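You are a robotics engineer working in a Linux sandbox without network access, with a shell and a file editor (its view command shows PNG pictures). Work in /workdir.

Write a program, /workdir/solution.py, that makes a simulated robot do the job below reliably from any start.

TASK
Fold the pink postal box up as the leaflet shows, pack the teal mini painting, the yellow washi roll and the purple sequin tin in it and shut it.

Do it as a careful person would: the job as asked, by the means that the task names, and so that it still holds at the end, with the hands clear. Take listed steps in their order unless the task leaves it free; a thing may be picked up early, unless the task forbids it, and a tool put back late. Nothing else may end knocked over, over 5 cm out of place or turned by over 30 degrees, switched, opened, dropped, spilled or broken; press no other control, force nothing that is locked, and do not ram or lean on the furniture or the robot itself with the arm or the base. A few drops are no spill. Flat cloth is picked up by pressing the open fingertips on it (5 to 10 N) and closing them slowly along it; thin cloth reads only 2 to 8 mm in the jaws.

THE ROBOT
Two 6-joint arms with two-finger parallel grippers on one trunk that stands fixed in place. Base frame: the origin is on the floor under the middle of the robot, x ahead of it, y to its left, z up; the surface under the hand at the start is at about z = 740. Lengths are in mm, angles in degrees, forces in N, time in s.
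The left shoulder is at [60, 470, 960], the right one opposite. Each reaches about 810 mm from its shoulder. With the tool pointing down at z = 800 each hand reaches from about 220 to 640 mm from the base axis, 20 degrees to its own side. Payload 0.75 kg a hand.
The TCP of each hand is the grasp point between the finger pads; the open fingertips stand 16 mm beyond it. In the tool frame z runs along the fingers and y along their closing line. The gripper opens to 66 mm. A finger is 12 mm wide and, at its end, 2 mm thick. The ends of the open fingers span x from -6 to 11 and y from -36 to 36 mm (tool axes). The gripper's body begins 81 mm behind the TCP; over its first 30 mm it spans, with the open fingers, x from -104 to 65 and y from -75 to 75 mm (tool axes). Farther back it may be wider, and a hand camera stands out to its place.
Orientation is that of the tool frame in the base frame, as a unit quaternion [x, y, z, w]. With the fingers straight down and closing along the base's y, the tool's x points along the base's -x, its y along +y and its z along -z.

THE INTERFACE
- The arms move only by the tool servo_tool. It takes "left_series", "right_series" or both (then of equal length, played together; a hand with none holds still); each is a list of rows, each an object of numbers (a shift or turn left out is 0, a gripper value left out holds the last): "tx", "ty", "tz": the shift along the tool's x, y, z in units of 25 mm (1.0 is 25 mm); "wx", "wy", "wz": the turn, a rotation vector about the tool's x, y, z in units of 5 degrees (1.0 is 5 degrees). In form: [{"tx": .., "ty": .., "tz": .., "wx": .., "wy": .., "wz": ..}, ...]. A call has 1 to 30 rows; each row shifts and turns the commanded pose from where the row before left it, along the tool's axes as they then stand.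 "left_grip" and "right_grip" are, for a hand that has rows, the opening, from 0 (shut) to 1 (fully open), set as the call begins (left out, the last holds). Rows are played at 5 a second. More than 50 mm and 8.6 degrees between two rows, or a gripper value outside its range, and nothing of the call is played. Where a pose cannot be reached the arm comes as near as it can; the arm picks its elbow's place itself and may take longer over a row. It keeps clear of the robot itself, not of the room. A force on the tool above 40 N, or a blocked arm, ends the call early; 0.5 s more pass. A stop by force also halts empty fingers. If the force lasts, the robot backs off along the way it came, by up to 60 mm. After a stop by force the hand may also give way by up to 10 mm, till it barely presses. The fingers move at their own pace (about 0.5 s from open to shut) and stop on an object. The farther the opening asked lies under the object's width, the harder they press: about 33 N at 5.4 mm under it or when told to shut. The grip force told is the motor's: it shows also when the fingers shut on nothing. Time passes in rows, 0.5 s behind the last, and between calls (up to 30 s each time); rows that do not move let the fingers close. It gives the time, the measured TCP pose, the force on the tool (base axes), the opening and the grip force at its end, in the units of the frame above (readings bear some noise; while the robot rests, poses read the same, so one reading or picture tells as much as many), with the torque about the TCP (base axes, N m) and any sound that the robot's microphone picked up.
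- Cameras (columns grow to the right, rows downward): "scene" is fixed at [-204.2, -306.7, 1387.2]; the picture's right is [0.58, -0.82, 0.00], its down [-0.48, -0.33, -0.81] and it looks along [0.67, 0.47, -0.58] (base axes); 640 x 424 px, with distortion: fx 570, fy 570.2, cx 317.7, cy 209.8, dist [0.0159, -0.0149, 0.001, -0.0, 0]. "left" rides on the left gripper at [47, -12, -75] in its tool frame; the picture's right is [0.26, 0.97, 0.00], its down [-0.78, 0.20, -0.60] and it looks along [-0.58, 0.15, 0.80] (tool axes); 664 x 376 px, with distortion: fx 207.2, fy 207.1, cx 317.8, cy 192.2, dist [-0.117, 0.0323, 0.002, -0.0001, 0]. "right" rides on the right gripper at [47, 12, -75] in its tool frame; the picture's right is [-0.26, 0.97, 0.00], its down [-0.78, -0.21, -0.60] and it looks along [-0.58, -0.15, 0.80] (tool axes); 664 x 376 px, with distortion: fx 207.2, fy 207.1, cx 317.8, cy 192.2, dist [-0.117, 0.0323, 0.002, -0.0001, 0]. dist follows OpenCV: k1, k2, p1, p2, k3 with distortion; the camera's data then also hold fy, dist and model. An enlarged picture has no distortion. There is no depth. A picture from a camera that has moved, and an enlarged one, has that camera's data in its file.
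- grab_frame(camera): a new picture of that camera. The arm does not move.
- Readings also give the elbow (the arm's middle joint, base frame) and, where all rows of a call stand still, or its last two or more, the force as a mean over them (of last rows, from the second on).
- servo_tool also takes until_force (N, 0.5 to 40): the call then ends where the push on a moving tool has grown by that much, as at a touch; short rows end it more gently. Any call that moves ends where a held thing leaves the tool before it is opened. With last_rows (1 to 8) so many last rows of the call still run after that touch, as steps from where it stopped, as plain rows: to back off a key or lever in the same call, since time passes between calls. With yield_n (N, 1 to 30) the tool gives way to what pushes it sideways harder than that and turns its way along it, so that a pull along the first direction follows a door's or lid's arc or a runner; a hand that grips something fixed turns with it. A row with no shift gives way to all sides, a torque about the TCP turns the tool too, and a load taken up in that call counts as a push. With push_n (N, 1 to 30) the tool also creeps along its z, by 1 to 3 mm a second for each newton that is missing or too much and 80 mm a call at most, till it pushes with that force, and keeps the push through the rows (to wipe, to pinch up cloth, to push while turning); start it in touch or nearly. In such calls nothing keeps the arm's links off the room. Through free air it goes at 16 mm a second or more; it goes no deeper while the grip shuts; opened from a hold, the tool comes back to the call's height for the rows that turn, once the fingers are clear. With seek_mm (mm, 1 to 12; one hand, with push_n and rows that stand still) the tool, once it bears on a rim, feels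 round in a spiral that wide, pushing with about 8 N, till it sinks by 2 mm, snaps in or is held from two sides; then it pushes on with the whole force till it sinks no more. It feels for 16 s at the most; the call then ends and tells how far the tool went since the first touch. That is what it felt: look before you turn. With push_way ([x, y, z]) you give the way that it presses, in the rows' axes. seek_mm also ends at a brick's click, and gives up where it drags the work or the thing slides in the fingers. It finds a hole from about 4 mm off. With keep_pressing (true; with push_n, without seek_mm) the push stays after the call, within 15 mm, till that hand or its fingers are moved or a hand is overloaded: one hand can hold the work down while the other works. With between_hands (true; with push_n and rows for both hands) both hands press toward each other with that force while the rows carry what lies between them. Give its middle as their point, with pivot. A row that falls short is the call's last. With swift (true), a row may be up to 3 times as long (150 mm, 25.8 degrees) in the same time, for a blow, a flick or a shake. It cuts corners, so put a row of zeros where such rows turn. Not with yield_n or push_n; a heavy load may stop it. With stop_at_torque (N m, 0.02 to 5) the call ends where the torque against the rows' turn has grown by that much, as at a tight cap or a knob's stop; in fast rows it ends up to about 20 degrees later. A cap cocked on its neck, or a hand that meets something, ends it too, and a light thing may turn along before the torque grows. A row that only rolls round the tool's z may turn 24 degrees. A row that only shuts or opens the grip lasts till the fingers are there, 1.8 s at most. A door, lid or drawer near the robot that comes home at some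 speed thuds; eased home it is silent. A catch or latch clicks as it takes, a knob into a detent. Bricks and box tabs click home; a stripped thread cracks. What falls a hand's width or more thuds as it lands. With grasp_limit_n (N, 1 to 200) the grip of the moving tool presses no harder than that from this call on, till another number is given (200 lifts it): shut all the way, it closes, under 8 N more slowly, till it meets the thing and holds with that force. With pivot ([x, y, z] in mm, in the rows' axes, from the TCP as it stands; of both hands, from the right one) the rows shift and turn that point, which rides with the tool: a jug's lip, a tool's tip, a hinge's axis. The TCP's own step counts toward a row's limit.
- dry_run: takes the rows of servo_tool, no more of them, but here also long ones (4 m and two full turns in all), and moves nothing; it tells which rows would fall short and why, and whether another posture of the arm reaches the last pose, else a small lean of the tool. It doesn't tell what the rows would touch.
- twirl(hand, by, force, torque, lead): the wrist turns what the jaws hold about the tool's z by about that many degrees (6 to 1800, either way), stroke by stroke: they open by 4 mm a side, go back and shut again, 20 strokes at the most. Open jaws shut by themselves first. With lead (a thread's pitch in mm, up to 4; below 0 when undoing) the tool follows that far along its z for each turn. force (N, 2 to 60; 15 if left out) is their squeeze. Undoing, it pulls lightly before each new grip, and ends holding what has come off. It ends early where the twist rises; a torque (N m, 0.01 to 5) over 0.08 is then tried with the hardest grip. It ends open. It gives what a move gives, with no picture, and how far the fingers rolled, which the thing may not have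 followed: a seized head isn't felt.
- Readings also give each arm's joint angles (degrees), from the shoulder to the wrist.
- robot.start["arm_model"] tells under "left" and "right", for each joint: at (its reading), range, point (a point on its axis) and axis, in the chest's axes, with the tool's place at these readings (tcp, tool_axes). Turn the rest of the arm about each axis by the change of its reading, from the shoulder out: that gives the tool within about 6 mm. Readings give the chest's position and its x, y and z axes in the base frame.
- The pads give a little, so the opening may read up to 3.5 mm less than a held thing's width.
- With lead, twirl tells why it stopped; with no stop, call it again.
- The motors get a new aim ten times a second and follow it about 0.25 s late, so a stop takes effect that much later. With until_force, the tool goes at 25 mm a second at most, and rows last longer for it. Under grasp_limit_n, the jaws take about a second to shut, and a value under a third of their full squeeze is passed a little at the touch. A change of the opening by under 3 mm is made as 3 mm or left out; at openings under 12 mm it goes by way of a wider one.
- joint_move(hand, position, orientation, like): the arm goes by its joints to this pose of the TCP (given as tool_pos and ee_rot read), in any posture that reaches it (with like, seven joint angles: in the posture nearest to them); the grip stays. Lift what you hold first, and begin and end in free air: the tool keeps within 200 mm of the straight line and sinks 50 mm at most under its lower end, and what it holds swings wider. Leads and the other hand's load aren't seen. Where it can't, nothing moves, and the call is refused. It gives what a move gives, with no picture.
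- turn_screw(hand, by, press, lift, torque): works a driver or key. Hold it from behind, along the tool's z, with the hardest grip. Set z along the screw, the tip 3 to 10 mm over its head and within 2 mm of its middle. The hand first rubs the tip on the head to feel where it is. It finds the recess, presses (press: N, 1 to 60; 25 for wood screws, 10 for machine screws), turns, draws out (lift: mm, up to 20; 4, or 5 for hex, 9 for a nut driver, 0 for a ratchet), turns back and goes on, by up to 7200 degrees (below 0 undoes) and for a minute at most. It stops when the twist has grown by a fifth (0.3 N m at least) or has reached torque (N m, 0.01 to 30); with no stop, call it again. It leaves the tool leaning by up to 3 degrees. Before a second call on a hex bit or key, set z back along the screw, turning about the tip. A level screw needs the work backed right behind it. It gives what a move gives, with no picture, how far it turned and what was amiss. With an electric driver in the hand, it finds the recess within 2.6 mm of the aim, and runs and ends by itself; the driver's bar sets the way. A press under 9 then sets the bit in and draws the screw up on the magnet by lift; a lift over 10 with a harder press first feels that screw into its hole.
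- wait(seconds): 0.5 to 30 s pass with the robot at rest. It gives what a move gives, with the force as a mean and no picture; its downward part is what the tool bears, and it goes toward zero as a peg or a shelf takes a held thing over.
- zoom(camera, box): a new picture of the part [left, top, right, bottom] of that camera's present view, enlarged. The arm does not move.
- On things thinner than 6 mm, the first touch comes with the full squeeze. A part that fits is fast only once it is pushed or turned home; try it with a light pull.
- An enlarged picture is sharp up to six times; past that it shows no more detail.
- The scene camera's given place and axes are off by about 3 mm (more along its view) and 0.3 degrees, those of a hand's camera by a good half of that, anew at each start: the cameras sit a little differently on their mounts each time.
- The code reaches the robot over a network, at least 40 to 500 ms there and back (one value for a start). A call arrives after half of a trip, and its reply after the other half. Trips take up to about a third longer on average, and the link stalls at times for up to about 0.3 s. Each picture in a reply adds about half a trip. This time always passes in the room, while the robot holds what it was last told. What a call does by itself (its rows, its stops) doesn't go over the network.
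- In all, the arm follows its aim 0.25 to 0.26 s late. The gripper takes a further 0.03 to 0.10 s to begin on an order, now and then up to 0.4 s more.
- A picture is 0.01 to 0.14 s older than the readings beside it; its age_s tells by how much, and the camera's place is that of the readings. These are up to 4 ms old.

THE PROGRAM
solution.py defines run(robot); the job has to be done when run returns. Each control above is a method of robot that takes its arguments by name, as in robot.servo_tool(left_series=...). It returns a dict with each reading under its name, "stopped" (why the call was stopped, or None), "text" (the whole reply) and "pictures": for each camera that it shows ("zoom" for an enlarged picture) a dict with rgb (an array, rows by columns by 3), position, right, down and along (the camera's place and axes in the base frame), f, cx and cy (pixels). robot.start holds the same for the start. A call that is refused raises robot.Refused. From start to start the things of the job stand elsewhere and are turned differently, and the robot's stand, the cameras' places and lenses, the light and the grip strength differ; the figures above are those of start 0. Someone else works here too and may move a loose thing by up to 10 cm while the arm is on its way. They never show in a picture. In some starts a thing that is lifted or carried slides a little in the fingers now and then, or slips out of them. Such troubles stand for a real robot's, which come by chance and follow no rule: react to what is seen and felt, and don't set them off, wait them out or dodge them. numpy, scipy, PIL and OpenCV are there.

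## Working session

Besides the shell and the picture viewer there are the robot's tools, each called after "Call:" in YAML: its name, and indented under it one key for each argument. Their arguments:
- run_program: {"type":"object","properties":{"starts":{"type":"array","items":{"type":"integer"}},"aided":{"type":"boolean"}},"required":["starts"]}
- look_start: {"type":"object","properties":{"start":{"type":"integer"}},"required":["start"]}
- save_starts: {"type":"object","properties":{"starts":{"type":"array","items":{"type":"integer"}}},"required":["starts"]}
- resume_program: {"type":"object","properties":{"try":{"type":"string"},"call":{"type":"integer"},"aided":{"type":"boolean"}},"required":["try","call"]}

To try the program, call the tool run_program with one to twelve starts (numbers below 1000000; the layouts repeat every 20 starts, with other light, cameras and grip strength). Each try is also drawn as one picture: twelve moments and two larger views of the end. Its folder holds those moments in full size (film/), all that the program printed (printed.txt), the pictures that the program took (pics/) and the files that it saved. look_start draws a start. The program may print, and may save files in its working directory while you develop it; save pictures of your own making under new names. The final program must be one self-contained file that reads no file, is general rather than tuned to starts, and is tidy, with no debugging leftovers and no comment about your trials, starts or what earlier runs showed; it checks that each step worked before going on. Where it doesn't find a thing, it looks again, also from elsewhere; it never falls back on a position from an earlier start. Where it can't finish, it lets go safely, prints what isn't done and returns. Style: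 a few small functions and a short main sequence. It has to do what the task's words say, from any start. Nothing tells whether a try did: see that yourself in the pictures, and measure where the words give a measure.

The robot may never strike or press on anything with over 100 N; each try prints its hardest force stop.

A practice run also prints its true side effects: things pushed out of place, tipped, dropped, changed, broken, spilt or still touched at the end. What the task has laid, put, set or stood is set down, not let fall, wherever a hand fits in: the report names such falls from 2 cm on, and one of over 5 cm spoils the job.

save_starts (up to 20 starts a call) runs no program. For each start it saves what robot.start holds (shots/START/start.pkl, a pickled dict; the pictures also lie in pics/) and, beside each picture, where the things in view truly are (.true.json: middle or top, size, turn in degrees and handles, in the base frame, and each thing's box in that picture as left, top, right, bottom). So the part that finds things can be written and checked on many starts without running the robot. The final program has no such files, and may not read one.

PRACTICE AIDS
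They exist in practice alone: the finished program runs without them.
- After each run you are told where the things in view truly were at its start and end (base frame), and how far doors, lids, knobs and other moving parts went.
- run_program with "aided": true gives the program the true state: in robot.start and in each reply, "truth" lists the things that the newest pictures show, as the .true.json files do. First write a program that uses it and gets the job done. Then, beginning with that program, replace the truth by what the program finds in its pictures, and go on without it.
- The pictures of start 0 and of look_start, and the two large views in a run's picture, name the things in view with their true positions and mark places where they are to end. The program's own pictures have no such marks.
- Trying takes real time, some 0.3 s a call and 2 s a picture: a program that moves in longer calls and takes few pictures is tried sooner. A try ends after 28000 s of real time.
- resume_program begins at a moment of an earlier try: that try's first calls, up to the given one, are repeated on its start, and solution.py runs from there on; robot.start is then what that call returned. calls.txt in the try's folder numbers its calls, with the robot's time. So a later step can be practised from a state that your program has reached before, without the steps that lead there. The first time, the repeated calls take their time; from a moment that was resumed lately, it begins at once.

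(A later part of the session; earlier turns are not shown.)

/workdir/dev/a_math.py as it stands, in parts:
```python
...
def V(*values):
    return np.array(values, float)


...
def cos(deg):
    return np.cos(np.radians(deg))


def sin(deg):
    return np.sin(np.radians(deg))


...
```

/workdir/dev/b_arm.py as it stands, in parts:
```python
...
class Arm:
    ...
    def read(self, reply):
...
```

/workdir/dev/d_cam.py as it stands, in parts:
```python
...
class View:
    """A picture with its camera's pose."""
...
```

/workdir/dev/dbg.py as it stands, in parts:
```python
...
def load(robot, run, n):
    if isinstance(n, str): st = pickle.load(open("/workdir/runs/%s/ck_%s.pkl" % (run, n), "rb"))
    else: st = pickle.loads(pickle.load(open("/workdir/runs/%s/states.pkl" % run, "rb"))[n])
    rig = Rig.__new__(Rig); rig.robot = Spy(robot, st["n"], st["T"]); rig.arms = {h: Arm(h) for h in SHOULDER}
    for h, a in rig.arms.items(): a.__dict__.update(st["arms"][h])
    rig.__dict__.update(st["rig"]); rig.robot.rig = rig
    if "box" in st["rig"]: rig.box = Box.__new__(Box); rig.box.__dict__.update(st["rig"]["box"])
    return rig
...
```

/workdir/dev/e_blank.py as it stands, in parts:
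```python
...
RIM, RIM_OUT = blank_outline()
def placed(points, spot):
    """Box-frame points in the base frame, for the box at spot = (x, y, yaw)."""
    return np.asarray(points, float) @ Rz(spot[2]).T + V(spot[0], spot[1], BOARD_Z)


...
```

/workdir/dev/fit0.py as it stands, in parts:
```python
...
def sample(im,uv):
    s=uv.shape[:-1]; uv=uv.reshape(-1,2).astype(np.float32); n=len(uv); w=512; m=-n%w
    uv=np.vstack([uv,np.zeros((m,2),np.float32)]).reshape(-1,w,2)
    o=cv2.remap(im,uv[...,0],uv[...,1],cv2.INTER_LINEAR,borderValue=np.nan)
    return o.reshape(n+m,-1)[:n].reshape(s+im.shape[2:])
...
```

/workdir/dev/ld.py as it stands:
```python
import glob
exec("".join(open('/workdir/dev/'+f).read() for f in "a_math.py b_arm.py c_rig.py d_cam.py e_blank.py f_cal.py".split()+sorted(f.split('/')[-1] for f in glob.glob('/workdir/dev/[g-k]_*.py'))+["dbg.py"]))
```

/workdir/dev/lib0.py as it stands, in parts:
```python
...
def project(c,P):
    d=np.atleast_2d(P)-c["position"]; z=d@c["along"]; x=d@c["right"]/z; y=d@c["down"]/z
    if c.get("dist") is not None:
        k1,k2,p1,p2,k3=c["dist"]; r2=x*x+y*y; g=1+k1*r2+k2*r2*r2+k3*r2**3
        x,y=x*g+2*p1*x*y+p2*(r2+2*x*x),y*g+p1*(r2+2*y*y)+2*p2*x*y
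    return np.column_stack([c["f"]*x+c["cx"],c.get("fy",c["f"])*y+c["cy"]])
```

Call:
resume_program:
  try: "062_start8"
  call: 225
  aided: true

```text
start 8: the program ran to its end; ended at 642 s after 34 calls; force stops 0; side effects: none; picture: runs/068_start8/film.png
truly, at the start (base frame, mm): pink postal box middle [405.0, 254.0, 749.0], turned 0.0 degrees; teal mini painting middle [356.0, -155.0, 756.0], turned -39.0 degrees; pink postal box inside top [405.0, 256.0, 751.0], turned 0.0 degrees; yellow washi roll middle [383.0, -64.0, 756.0], turned -38.0 degrees; purple sequin tin middle [522.0, -116.0, 756.0], turned -164.0 degrees; pink postal box left side middle [299.0, 254.0, 749.0], turned to -0.0 degrees (shut 90.0, open 0.0); parcel project board middle [390.0, 261.0, 744.0], turned -90.0 degrees; pink postal box left front ear middle [300.0, 161.0, 749.0], turned to -0.0 degrees (shut 90.0, open 0.0); pink postal box front wall middle [406.0, 153.0, 749.0], turned to -0.0 degrees (shut 90.0, open 0.0); pink postal box wall top middle [406.0, 114.0, 749.0], turned to 0.0 degrees (shut 90.0, open 0.0); pink postal box inner wall middle [407.0, 76.0, 749.0], turned to 0.0 degrees (shut 90.0, open 0.0); pink postal box left back ear middle [298.0, 346.0, 749.0], turned to 0.0 degrees (shut 90.0, open 0.0); pink postal box back wall middle [405.0, 356.0, 749.0], turned to -0.0 degrees (shut 90.0, open 0.0); pink postal box right side middle [512.0, 255.0, 749.0], turned to -0.0 degrees (shut 90.0, open 0.0); pink postal box right front ear middle [513.0, 163.0, 749.0], turned to -0.0 degrees (shut 90.0, open 0.0); pink postal box right back ear middle [511.0, 348.0, 749.0], turned to 0.0 degrees (shut 90.0, open 0.0)
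truly, at the end (base frame, mm): pink postal box middle [399.0, 62.0, 749.0], turned -1.0 degrees; teal mini painting middle [356.0, -155.0, 756.0], turned -39.0 degrees; yellow washi roll middle [383.0, -64.0, 756.0], turned -38.0 degrees; purple sequin tin middle [522.0, -116.0, 756.0], turned -164.0 degrees; pink postal box wall top middle [398.0, -1.0, 820.0], turned to 86.1 degrees (shut 90.0, open 0.0); pink postal box front wall middle [398.0, -5.0, 785.0], turned to 89.6 degrees (shut 90.0, open 0.0); pink postal box inner wall middle [398.0, 3.0, 785.0], turned to 93.3 degrees (shut 90.0, open 0.0); pink postal box lid flap middle [398.0, 7.0, 790.0], turned to 88.3 degrees (shut 90.0, open 0.0); pink postal box left front ear middle [356.0, -1.0, 785.0], turned to 89.6 degrees (shut 90.0, open 0.0); pink postal box right front ear middle [440.0, -2.0, 785.0], turned to 89.6 degrees (shut 90.0, open 0.0); pink postal box lid middle [399.0, 69.0, 820.0], turned to 91.6 degrees (shut 90.0, open 0.0); pink postal box left lid wing middle [331.0, 67.0, 795.0], turned to 88.8 degrees (shut 90.0, open 0.0); pink postal box right lid wing middle [464.0, 66.0, 795.0], turned to 92.9 degrees (shut 90.0, open 0.0); pink postal box left side middle [327.0, 63.0, 785.0], turned to 89.5 degrees (shut 90.0, open 0.0); pink postal box right side middle [470.0, 61.0, 785.0], turned to 89.5 degrees (shut 90.0, open 0.0); pink postal box back wall middle [399.0, 130.0, 785.0], turned to 88.2 degrees (shut 90.0, open 0.0)
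truly, parts that move: pink postal box left side turns from 90 (shut) to 0 (open) degrees: -0 at the start, -0 to 89.5 on the way, 89.5 at the end; pink postal box left front ear turns from 90 (shut) to 0 (open) degrees: -0 at the start, -0 to 90 on the way, 89.6 at the end; pink postal box front wall turns from 90 (shut) to 0 (open) degrees: -0 at the start, -0 to 90.3 on the way, 89.6 at the end; pink postal box wall top turns from 90 (shut) to 0 (open) degrees: 0 at the start, 0 to 86.7 on the way, 86.1 at the end; pink postal box inner wall turns from 90 (shut) to 0 (open) degrees: 0 at the start, 0 to 93.7 on the way, 93.3 at the end; pink postal box left back ear turns from 90 (shut) to 0 (open) degrees: 0 at the start, 0 to 89.9 on the way, 89.9 at the end; pink postal box back wall turns from 90 (shut) to 0 (open) degrees: -0 at the start, -0 to 90.3 on the way, 88.2 at the end; pink postal box right side turns from 90 (shut) to 0 (open) degrees: -0 at the start, -0 to 89.5 on the way, 89.5 at the end
[235] stop | 398 63 749 y-1 t0 | B=22? wn=89? wf=93 flap=70 [ -0.3 -62.6  71.4] [ 6.  3. 14.]
[238] (40, 0, 85, 60, 0, 12)[-2.8  1.4 -4.2] | 398 63 749 y-1 t0 | B=38? wn=89 wf=93 flap=70
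[239] 40 | 398 63 749 y-1 t0 | B=38? wn=89 wf=93 flap=70
[240] (90, 0, 100, 60, 0, 0)[ 1.3  0.8 -0.5] | 398 63 749 y-1 t0 | B=86? Lid=6 wn=89 wf=93 flap=70
[241] (90, 2, 98, 60, 66)[ 1.2  2.  -4.5] | 398 63 749 y-1 t0 | B=87? Lid=6 wn=89 wf=93 flap=70
[242] up | 398 63 749 y-1 t0 | B=87? Lid=6 wn=89 wf=93 flap=70
[243] (90, 48, 93, 8, 66)[ 1.4  1.3 -0.8] | 398 63 749 y-1 t0 | B=90? Lid=48 wn=89 wf=93 flap=70
[244] 48 | 398 63 749 y-1 t0 | B=90? Lid=48 wn=89 wf=93 flap=70
[246] (89, 51, 85, 0, 60)[ 0.8  0.1 -1. ] | 398 64 749 y-1 t0 | B=90 Lid=50 wn=89 wf=93 flap=81
[247] (88, 54, 66, 0, 52)[-1.  -0.5 -4.5] | 398 64 749 y-1 t0 | B=85 Lid=63 wn=89 wf=93 flap=116
[249] (89, 71, 70, 0, 52)[-0.1  0.  -0.4] | 398 64 749 y-1 t0 | B=90 Lid=70 wn=89 wf=93 flap=109
[250] 71 | 398 64 749 y-1 t0 | B=90? Lid=70 wn=89 wf=93 flap=108
[253] (90, 72, 70, 30, 66)[-1.1  2.2 -8.6] | 398 64 749 y-1 t0 | B=90? Lid=79 wn=89 wf=93 flap=99
[254] (90, 92, 85, 30, 66)[2.2 0.7 1. ] | 399 62 749 y-1 t0 | B=90? Lid=92 wn=89 wf=93 flap=88
[255] 92 | 399 62 749 y-1 t0 | B=90? Lid=92 wn=89 wf=93 flap=88
[256] off | 399 62 749 y-1 t0 | B=88? Lid=92 wn=89 wf=93 flap=88
[258] end | 399 62 749 y-1 t0 | B=88? Lid=92 wn=89 wf=93 flap=88
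END call 259 real 74 s
```

View /workdir/runs/068_start8/sheet.png

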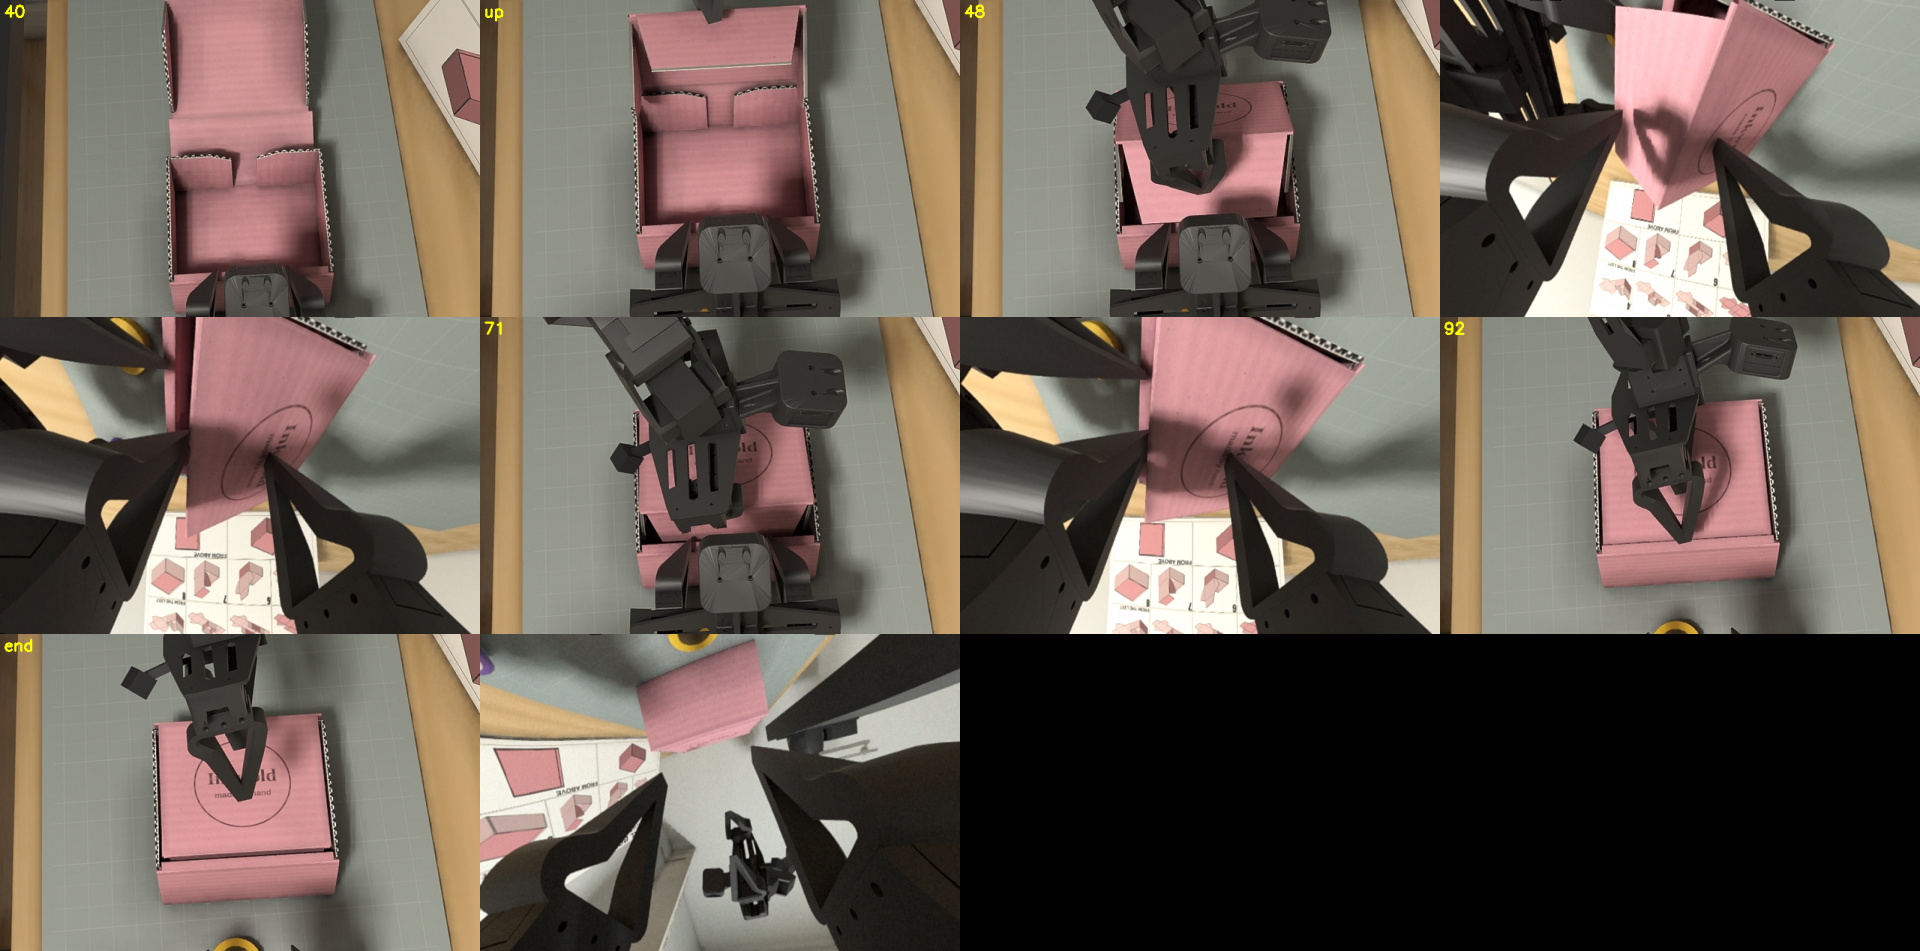

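```bash
cd /workdir/dev; cat > t15.py <<'E'
exec(open('ld.py').read())
def things(s,cam="scene"):
    d=json.load(open(glob.glob('../shots/%d/pics/*%s.true.json'%(s,cam))[0])); return {t["name"]:t for t in (d if isinstance(d,list) else d['things'])}
if __name__=="__main__":
  for s in range(20):
    st=pickle.load(open('../shots/%d/start.pkl'%s,'rb')); T=things(s); v=View(st["pictures"]["scene"]); b=T["pink postal box"]; spot=(*b["centre"][:2],b["yaw"])
    im=cv2.GaussianBlur(v.rgb.astype(np.float32),(0,0),.7)
    def col(P):
        c=sample(im,v.project(P)); c=c[np.isfinite(c[:,0])]; c=c[c.sum(1)>130]
        if not len(c): return "      --      "
        c=np.median(c,0); return "%4d %4d %3d|"%(100*np.log(c[0]/c[1]),100*np.log(c[2]/c[1]),c.mean())
    ring=lambda n,r: col(V(*T[n]["centre"])+[(r*cos(a),r*sin(a),8) for a in range(0,360,20)]) if n in T else "      --      "
    print("%2d"%s,v.place.round().astype(int),col(placed(RIM-10*RIM_OUT,spot)),col(placed(RIM+10*RIM_OUT,spot)),col(placed([(175,y,-8) for y in range(-420,-200,10)],spot)),ring("teal mini painting",22),ring("yellow washi roll",17),ring("purple sequin tin",12))
E
python3 t15.py; python3 - <<'E'
import cv2,glob,numpy as np
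ims=[cv2.resize(cv2.imread(glob.glob('/workdir/shots/%d/pics/*scene.png'%s)[0]),(384,254),interpolation=cv2.INTER_AREA) for s in range(20)]
cv2.imwrite('/tmp/a.png',np.vstack([np.hstack(ims[i:i+5]) for i in range(0,20,5)]))
E
```

```text
 0 [-204 -307 1387]   31   -1 159|   -1  -11 130|   20  -36 167|  -65   -5  94|   18  -83 112|   45   70 129|
 1 [ -94 -346 1486]   36   -2 178|    3  -10 146|   23  -36 173|  -35  -13 120|   10  -62 178|   45   53 135|
 2 [ 102  722 1496]   13   11 154|  -22    2 127|    0  -26 152|  -34    7  63|    0  -70 144|   11   54 138|
 3 [  -4 -504 1921]   35   -3 145|    4  -11 119|   22  -39 143|  -35   -8  86|   17  -65 114|   41   52 135|
 4 [ 134 -646 1352]   29    0 166|   -2   -8 137|   17  -36 163|  -78   -3 102|   14  -88 179|   44   70 127|
 5 [-244 -586 1656]   29    0 182|   -2   -7 150|    2   -4  82|  -40   -3 120|   17  -73 137|   37   57 142|
 6 [ -15 -511 1925]   28    2 156|   -3   -3 141|   17  -36 160|  -45    0 100|   17  -72 131|   31   56 128|
 7 [  98  676 1522]   31    1 158|   -3   -6 127|   19  -35 173|    2   -4  80|    1   -8  81|   17   17  68|
 8 [ 376 -383 1700]   31    0 159|   -1   -8 131|   20  -36 168|  -42   -3 115|   14  -75 172|   46   65 128|
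 9 [ 113  267 1805]   32    0 150|   -1   -7 118|   18  -35 161|  -52   -6 120|   12  -64 173|   34   52 131|
10 [ -81 -378 1474]   28    3 161|    0   -6 123|   16  -32 144|  -70    1  96|    7  -72 149|   38   70 139|
11 [-182 -266 1444]   28    1 158|    0  -12 124|   18  -34 167|  -55   -2  92|    4  -68 132|   29   42 131|
12 [ 167  -78 1757]   31   -4 142|    9  -12 119|   24  -38 172|  -43   -5 108|   16  -69 142|   41   50 127|
13 [ 258 -470 1441]   28    7 152|   -5   -2 129|   17  -28 168|  -71    1  78|   11  -67 154|   46   80 122|
14 [ 119  687 1527]   31    0 156|   -3   -8 130|   19  -33 160|  -35   -8 114|   10  -56 168|   30   38 126|
15 [ -28 -362 1638]   29    2 161|    2  -15 120|   17  -31 172|  -45   -1 119|    9  -70 167|   37   60 125|
16 [ 192 -565 1368]   27    2 154|   -2   -9 124|   16  -36 157|  -82   -2  83|    5  -43  84|   27   42 133|
17 [ 183 -642 1351]   30    0 170|   -2   -6 143|   20  -39 176|  -67   -2 113|   14  -79 184|   46   67 117|
18 [-466 -584 2024]   31    1 138|    0   -9 115|    3   -5  63|  -57   -2  87|    2   -4  63|   29   44 116|
19 [-174 -238 1382]   27    5 178|   -6   -2 142|   15  -29 184|  -77    2 103|   14  -71 177|   37   59 105|
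```

View /tmp/a.png

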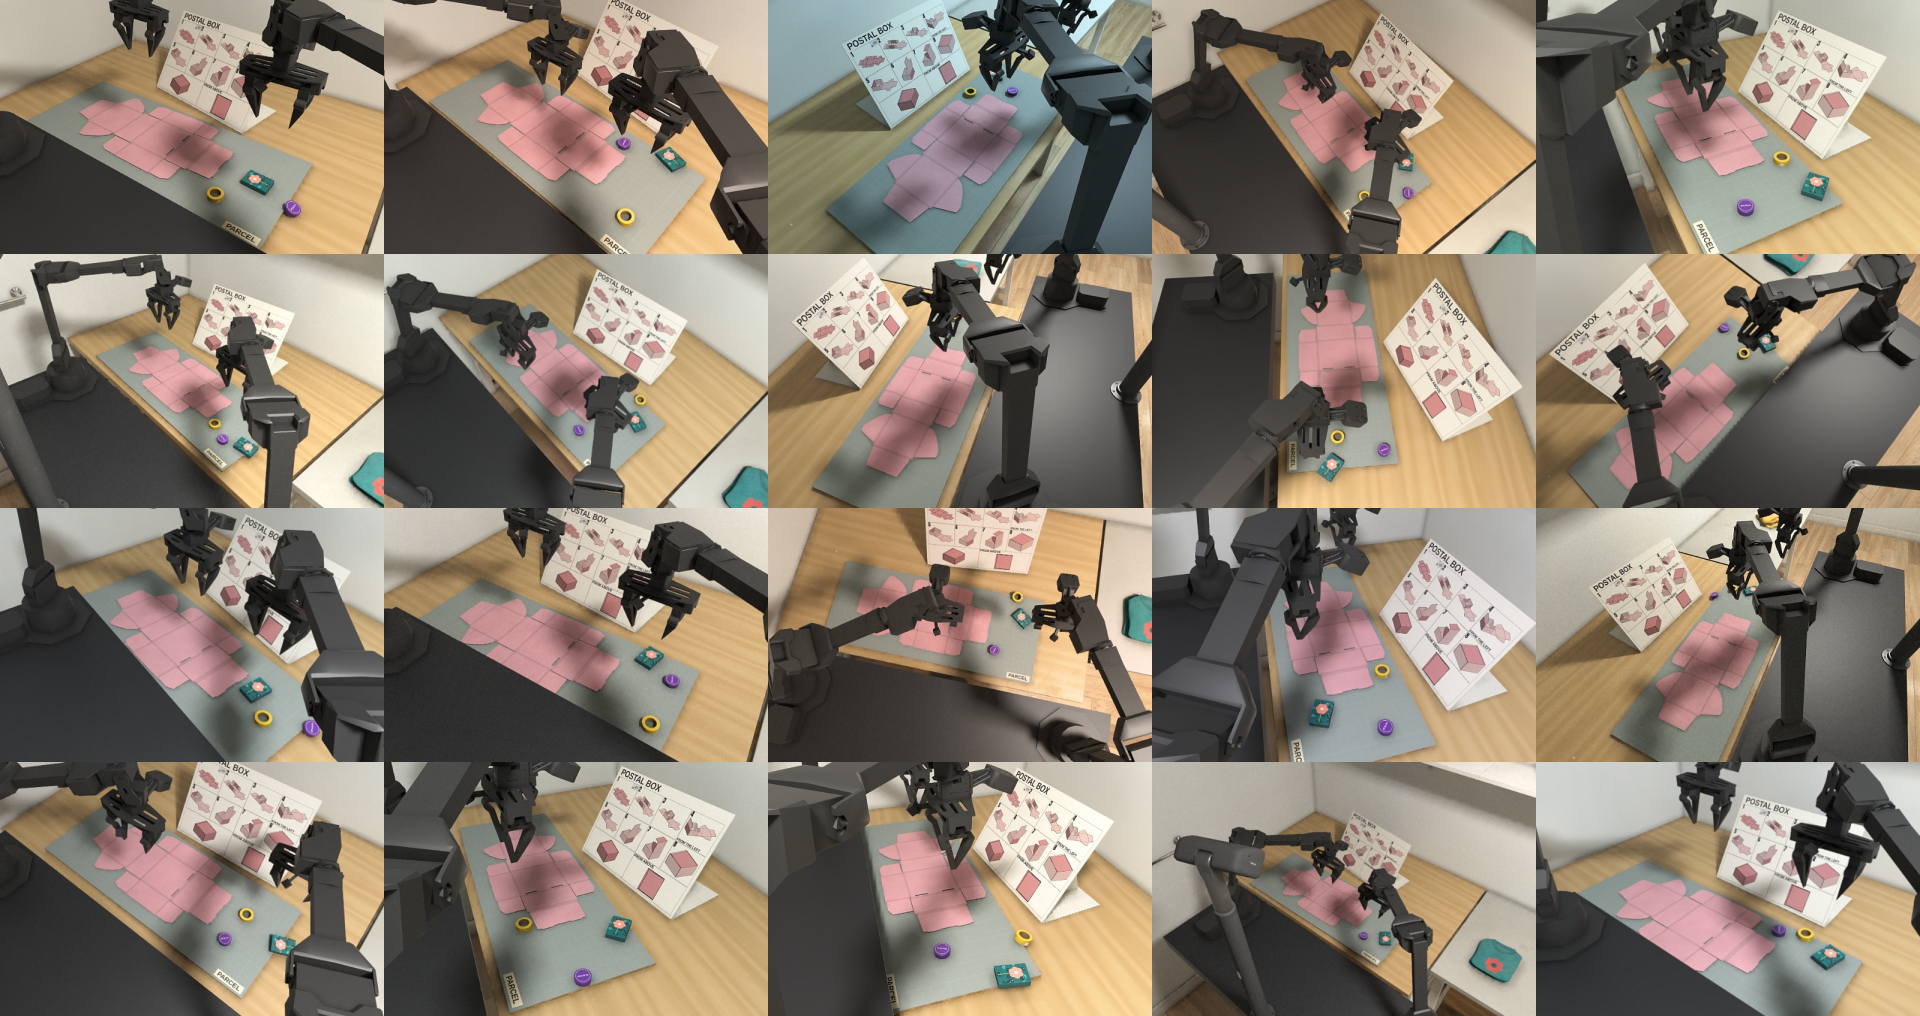

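```bash
cd /workdir/dev; cat > t16.py <<'E'
exec(open('t15.py').read().split("if __name__")[0])
# corners read off the contact sheet: bottom-left, bottom-right, top-right, top-left (None = hidden)
C={2:[(891,129),(983,76),None,(838,47)],4:[(1741,109),(1820,158),(1885,59),(1771,6)],5:[(191,337),(274,370),(310,315),(213,283)],6:[(565,328),(644,376),(678,322),(586,271)],
7:[(861,390),(919,325),(873,264),(791,327)],8:[(1382,359),(1447,442),(1522,387),(1438,282)],9:[(1641,428),(1695,338),(1640,265),(1549,379)],13:[(1379,609),(1440,693),(1536,595),(1446,517)],
14:[(1657,631),(1699,591),(1661,537),(1590,580)],16:[(562,863),(644,926),(711,843),(603,779)],17:[(969,866),(1054,920),(1115,828),(1000,771)],18:[(1335,858),(1391,878),(1410,847),(1347,825)],3:[(1350,89),(1424,143),(1465,91),(1379,30)]}
for s in range(20):
    st=pickle.load(open('../shots/%d/start.pkl'%s,'rb')); T=things(s); v=View(st["pictures"]["scene"]); b=T["pink postal box"]; o=V(*b["centre"][:2],740); B=T["parcel project board"]
    line="%2d board %s yaw %d/%d"%(s,(V(*B["centre"])-o)[:2],B["yaw"],b["yaw"])
    if s in C:
        def P(x):
            u=V(-sin(x[2]),cos(x[2]),0); up=V(cos(x[2])*sin(x[3]),sin(x[2])*sin(x[3]),cos(x[3])); c=o+V(x[0],x[1],0)
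            return np.array([c+u*x[4]/2,c-u*x[4]/2,c-u*x[4]/2+up*x[5],c+u*x[4]/2+up*x[5]])
        k=[i for i in range(4) if C[s][i]]; px=(np.array([C[s][i] for i in k])%V(384,254))*640/384
        f=least_squares(lambda x:np.r_[(v.project(P(x))[k]-px).ravel(),(x[5]-210)/20],V(280,0,0,30,297,210))
        line+=" leaflet %s err %.1f ends %s %s"%(f.x.round(),np.abs(f.fun).max(),(P(f.x)[0]-o)[:2].round(),(P(f.x)[1]-o)[:2].round())
    print(line)
E
python3 t16.py; grep -n "def rock" -A4 ../runs/044_start8/solution.py; cat ../runs/044_start8/printed.txt | cut -c1-150 | head -30
```

```text
 0 board [-15.   7.] yaw -90/0
 1 board [-15.   6.] yaw -90/0
 2 board [-15.   7.] yaw -90/0 leaflet [188. -95. -11.  52. 432. 318.] err 5.4 ends [230. 117.] [ 146. -307.]
 3 board [-15.   7.] yaw -91/-1 leaflet [215. -81.   8.  36. 414. 268.] err 4.1 ends [186. 124.] [ 244. -286.]
 4 board [-15.   7.] yaw -90/0 leaflet [177. -94.   9.  25. 376. 310.] err 10.5 ends [148.  91.] [ 207. -280.]
 5 board [-15.   7.] yaw -91/-1 leaflet [322.  45.  10.  45. 497. 287.] err 5.4 ends [281. 290.] [ 363. -200.]
 6 board [-15.   7.] yaw -90/0 leaflet [229.  -9.   9.  35. 435. 262.] err 2.6 ends [196. 206.] [ 261. -224.]
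 7 board [-15.   7.] yaw -91/-1 leaflet [ 213. -120.   -4.   38.  418.  295.] err 4.3 ends [229.  88.] [ 197. -328.]
 8 board [-15.   7.] yaw -90/0 leaflet [ 246. -191.   22.   24.  373.  322.] err 5.6 ends [177. -18.] [ 316. -364.]
 9 board [-15.   7.] yaw -91/-1 leaflet [138. -48.  13.  25. 415. 380.] err 8.5 ends [ 92. 154.] [ 184. -250.]
10 board [-15.   6.] yaw -88/2
11 board [-15.   7.] yaw -90/0
12 board [-15.   7.] yaw -91/-1
13 board [-15.   6.] yaw -89/1 leaflet [289. -55. -39. -55. 763. 512.] err 152.1 ends [531. 240.] [  48. -350.]
14 board [-15.   6.] yaw -90/0 leaflet [ 274. -155.   -5.   49.  371.  317.] err 7.8 ends [290.  30.] [ 258. -340.]
15 board [-15.   7.] yaw -90/0
16 board [-15.   7.] yaw -90/0 leaflet [ 144. -113.   12.   37.  409.  274.] err 8.7 ends [103.  87.] [ 186. -314.]
17 board [-15.   6.] yaw -90/0 leaflet [209. -96.  18.  26. 385. 284.] err 9.6 ends [148.  87.] [ 269. -278.]
18 board [-15.   7.] yaw -89/1 leaflet [306.  26.   8.  53. 385. 207.] err 3.5 ends [280. 217.] [ 332. -165.]
19 board [-15.   7.] yaw -90/0
634:    def rock(self, inside, width, first, last, step=4.5):
635-        angles = np.linspace(first, last, int(abs(last - first) / step) + 2)[1:]
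636-        self.play([self.pose(inside, width, a, 2 * sin(a)) for a in angles], press=np.interp(angles, (20, 38), (9, 3)))
637-
638-    def edge_pose(self, gap, rock, height):
[45] outer w65.7 in -8.1 z 2.8 outer z -3.6 [-14.   3.   5.] | 405 254 749 y0 t0 | 
[46] slid w65.9 in 3.1 z 3.5 outer z -3.6 [20. -3.  1.] | 402 254 749 y1 t0 | 
[47] press w65.5 in 2.9 z -1.5 outer z -4.1 [ 9. -3. 15.] | 401 254 749 y1 t0 | 
[48] shut w64.2 in 2.7 z -1.2 outer z -3.9 [ 5. -0. 12.] | 401 254 749 y1 t0 | 
[49] rock w64.0 in 3.1 z -2.6 outer z 7.8 [19. -4.  4.] | 400 254 749 y1 t0 | Rf=10
[50] rock w63.8 in 4.0 z -1.6 outer z 29.3 [13. -5. -3.] | 399 254 749 y1 t0 | Rf=29
[51] rock w63.6 in 4.5 z 1.1 outer z 52.2 [ 6. -2.  8.] | 398 254 750 y1 t0 | Rf=53 ebf=-2
[52] hard w63.3 in 4.8 z 0.6 outer z 51.6 [ 7. -1.  5.] | 398 254 750 y1 t0 | Rf=54 ebf=-2
[53] open w65.7 in 4.0 z 0.5 outer z 41.9 [-3. -1. -6.] | 399 254 750 y1 t1 | Rf=28 B=-2
[54] out w65.9 in 26.1 z 31.6 outer z 71.0 [ 9. -3. -8.] | 383 255 749 y1 t0 | Rf=24
[55] rest | 383 255 749 y1 t0 | Rf=24
[56] over w65.9 in -1.2 z 2.6 outer z 2.2 [-6.  3.  4.] | 383 255 749 y1 t0 | Rf=24
[57] shut w53.2 in -9.6 z 3.0 outer z 3.0 [-4.  2.  8.] | 385 255 749 y1 t0 | Rf=23
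[58] up w1.9 in -0.7 z 43.6 outer z 43.6 [12. -5. -4.] | 385 255 749 y1 t0 | Rf=89
[59] rock w1.9 in 33.4 z 29.0 outer z 30.4 [ 3. -2.  6.] | 385 254 750 y1 t0 | Rf=137 ebf=-2
[60] back w1.7 in -5.0 z 44.9 outer z 44.7 [-15.   7.   2.] | 384 258 750 y0 t0 | Rf=82
[64] rest | 382 257 750 y0 t0 | Rf=70
[66] outer w65.9 in -5.3 z 4.3 outer z -3.0 [ 4. -1. 23.] | 382 257 750 y0 t0 | Rf=70
[67] slid w65.9 in 6.7 z 4.6 outer z -2.9 [-11.   5.   6.] | 392 256 749 y-1 t0 | Rf=70
[68] press w65.2 in 5.6 z -1.0 outer z -3.2 [ 4. -5. 11.] | 392 256 749 y-1 t0 | Rf=70
[69] shut w64.0 in 4.4 z -1.1 outer z -3.4 [ 8. -4. 13.] | 391 257 749 y-1 t0 | Rf=70
[70] rock w64.0 in 2.6 z -2.9 outer z 8.5 [-12.   3.   8.] | 390 258 749 y-1 t0 | Ln=10 Rf=70
[71] rock w64.0 in 4.1 z -2.0 outer z 30.0 [-13.   4.   5.] | 392 258 750 y-1 t0 | Ln=29 Rf=69
[72] rock w63.6 in 5.5 z 0.7 outer z 52.6 [-14.   5.   7.] | 394 257 750 y-1 t0 | Ln=53 Rf=69 ebn=-2
[73] hard w63.3 in 5.4 z 0.6 outer z 52.4 [-11.   3.   7.] | 394 257 750 y-1 t0 | Ln=54 Rf=69 ebn=-2
[74] open w65.7 in 6.5 z -0.0 outer z 42.1 [12. -4. -5.] | 395 259 750 y-1 t1 | Ln=27 Rf=69 B=-2
[75] out w65.9 in 26.8 z 32.4 outer z 72.9 [-5.  0. -7.] | 404 262 750 y0 t0 | Ln=24 Rf=69
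[76] rest | 404 262 750 y0 t0 | Ln=24 Rf=69
[77] over w65.9 in -3.2 z 3.9 outer z 3.7 [ 5. -2.  6.] | 404 262 750 y0 t0 | Ln=24 Rf=69
[78] shut w53.0 in -9.5 z 3.1 outer z 3.7 [-12.   7.   9.] | 404 262 749 y0 t0 | Ln=25 Rf=69
```

Call:
save_starts:
  starts: [20,21,22,23,24,25,26,27,28,29,30,31,32,33,34,35,36,37,38,39]

```text
shots/20: start.pkl, pics/000_scene.true.json, pics/000_right.true.json, pics/000_left.true.json
shots/21: start.pkl, pics/000_scene.true.json, pics/000_right.true.json, pics/000_left.true.json
shots/22: start.pkl, pics/000_scene.true.json, pics/000_right.true.json, pics/000_left.true.json
shots/23: start.pkl, pics/000_scene.true.json, pics/000_right.true.json, pics/000_left.true.json
shots/24: start.pkl, pics/000_scene.true.json, pics/000_right.true.json, pics/000_left.true.json
shots/25: start.pkl, pics/000_scene.true.json, pics/000_right.true.json, pics/000_left.true.json
shots/26: start.pkl, pics/000_scene.true.json, pics/000_right.true.json, pics/000_left.true.json
shots/27: start.pkl, pics/000_scene.true.json, pics/000_right.true.json, pics/000_left.true.json
shots/28: start.pkl, pics/000_scene.true.json, pics/000_right.true.json, pics/000_left.true.json
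shots/29: start.pkl, pics/000_scene.true.json, pics/000_right.true.json, pics/000_left.true.json
shots/30: start.pkl, pics/000_scene.true.json, pics/000_right.true.json, pics/000_left.true.json
shots/31: start.pkl, pics/000_scene.true.json, pics/000_right.true.json, pics/000_left.true.json
shots/32: start.pkl, pics/000_scene.true.json, pics/000_right.true.json, pics/000_left.true.json
shots/33: start.pkl, pics/000_scene.true.json, pics/000_right.true.json, pics/000_left.true.json
shots/34: start.pkl, pics/000_scene.true.json, pics/000_right.true.json, pics/000_left.true.json
shots/35: start.pkl, pics/000_scene.true.json, pics/000_right.true.json, pics/000_left.true.json
shots/36: start.pkl, pics/000_scene.true.json, pics/000_right.true.json, pics/000_left.true.json
shots/37: start.pkl, pics/000_scene.true.json, pics/000_right.true.json, pics/000_left.true.json
shots/38: start.pkl, pics/000_scene.true.json, pics/000_right.true.json, pics/000_left.true.json
shots/39: start.pkl, pics/000_scene.true.json, pics/000_right.true.json, pics/000_left.true.json
```

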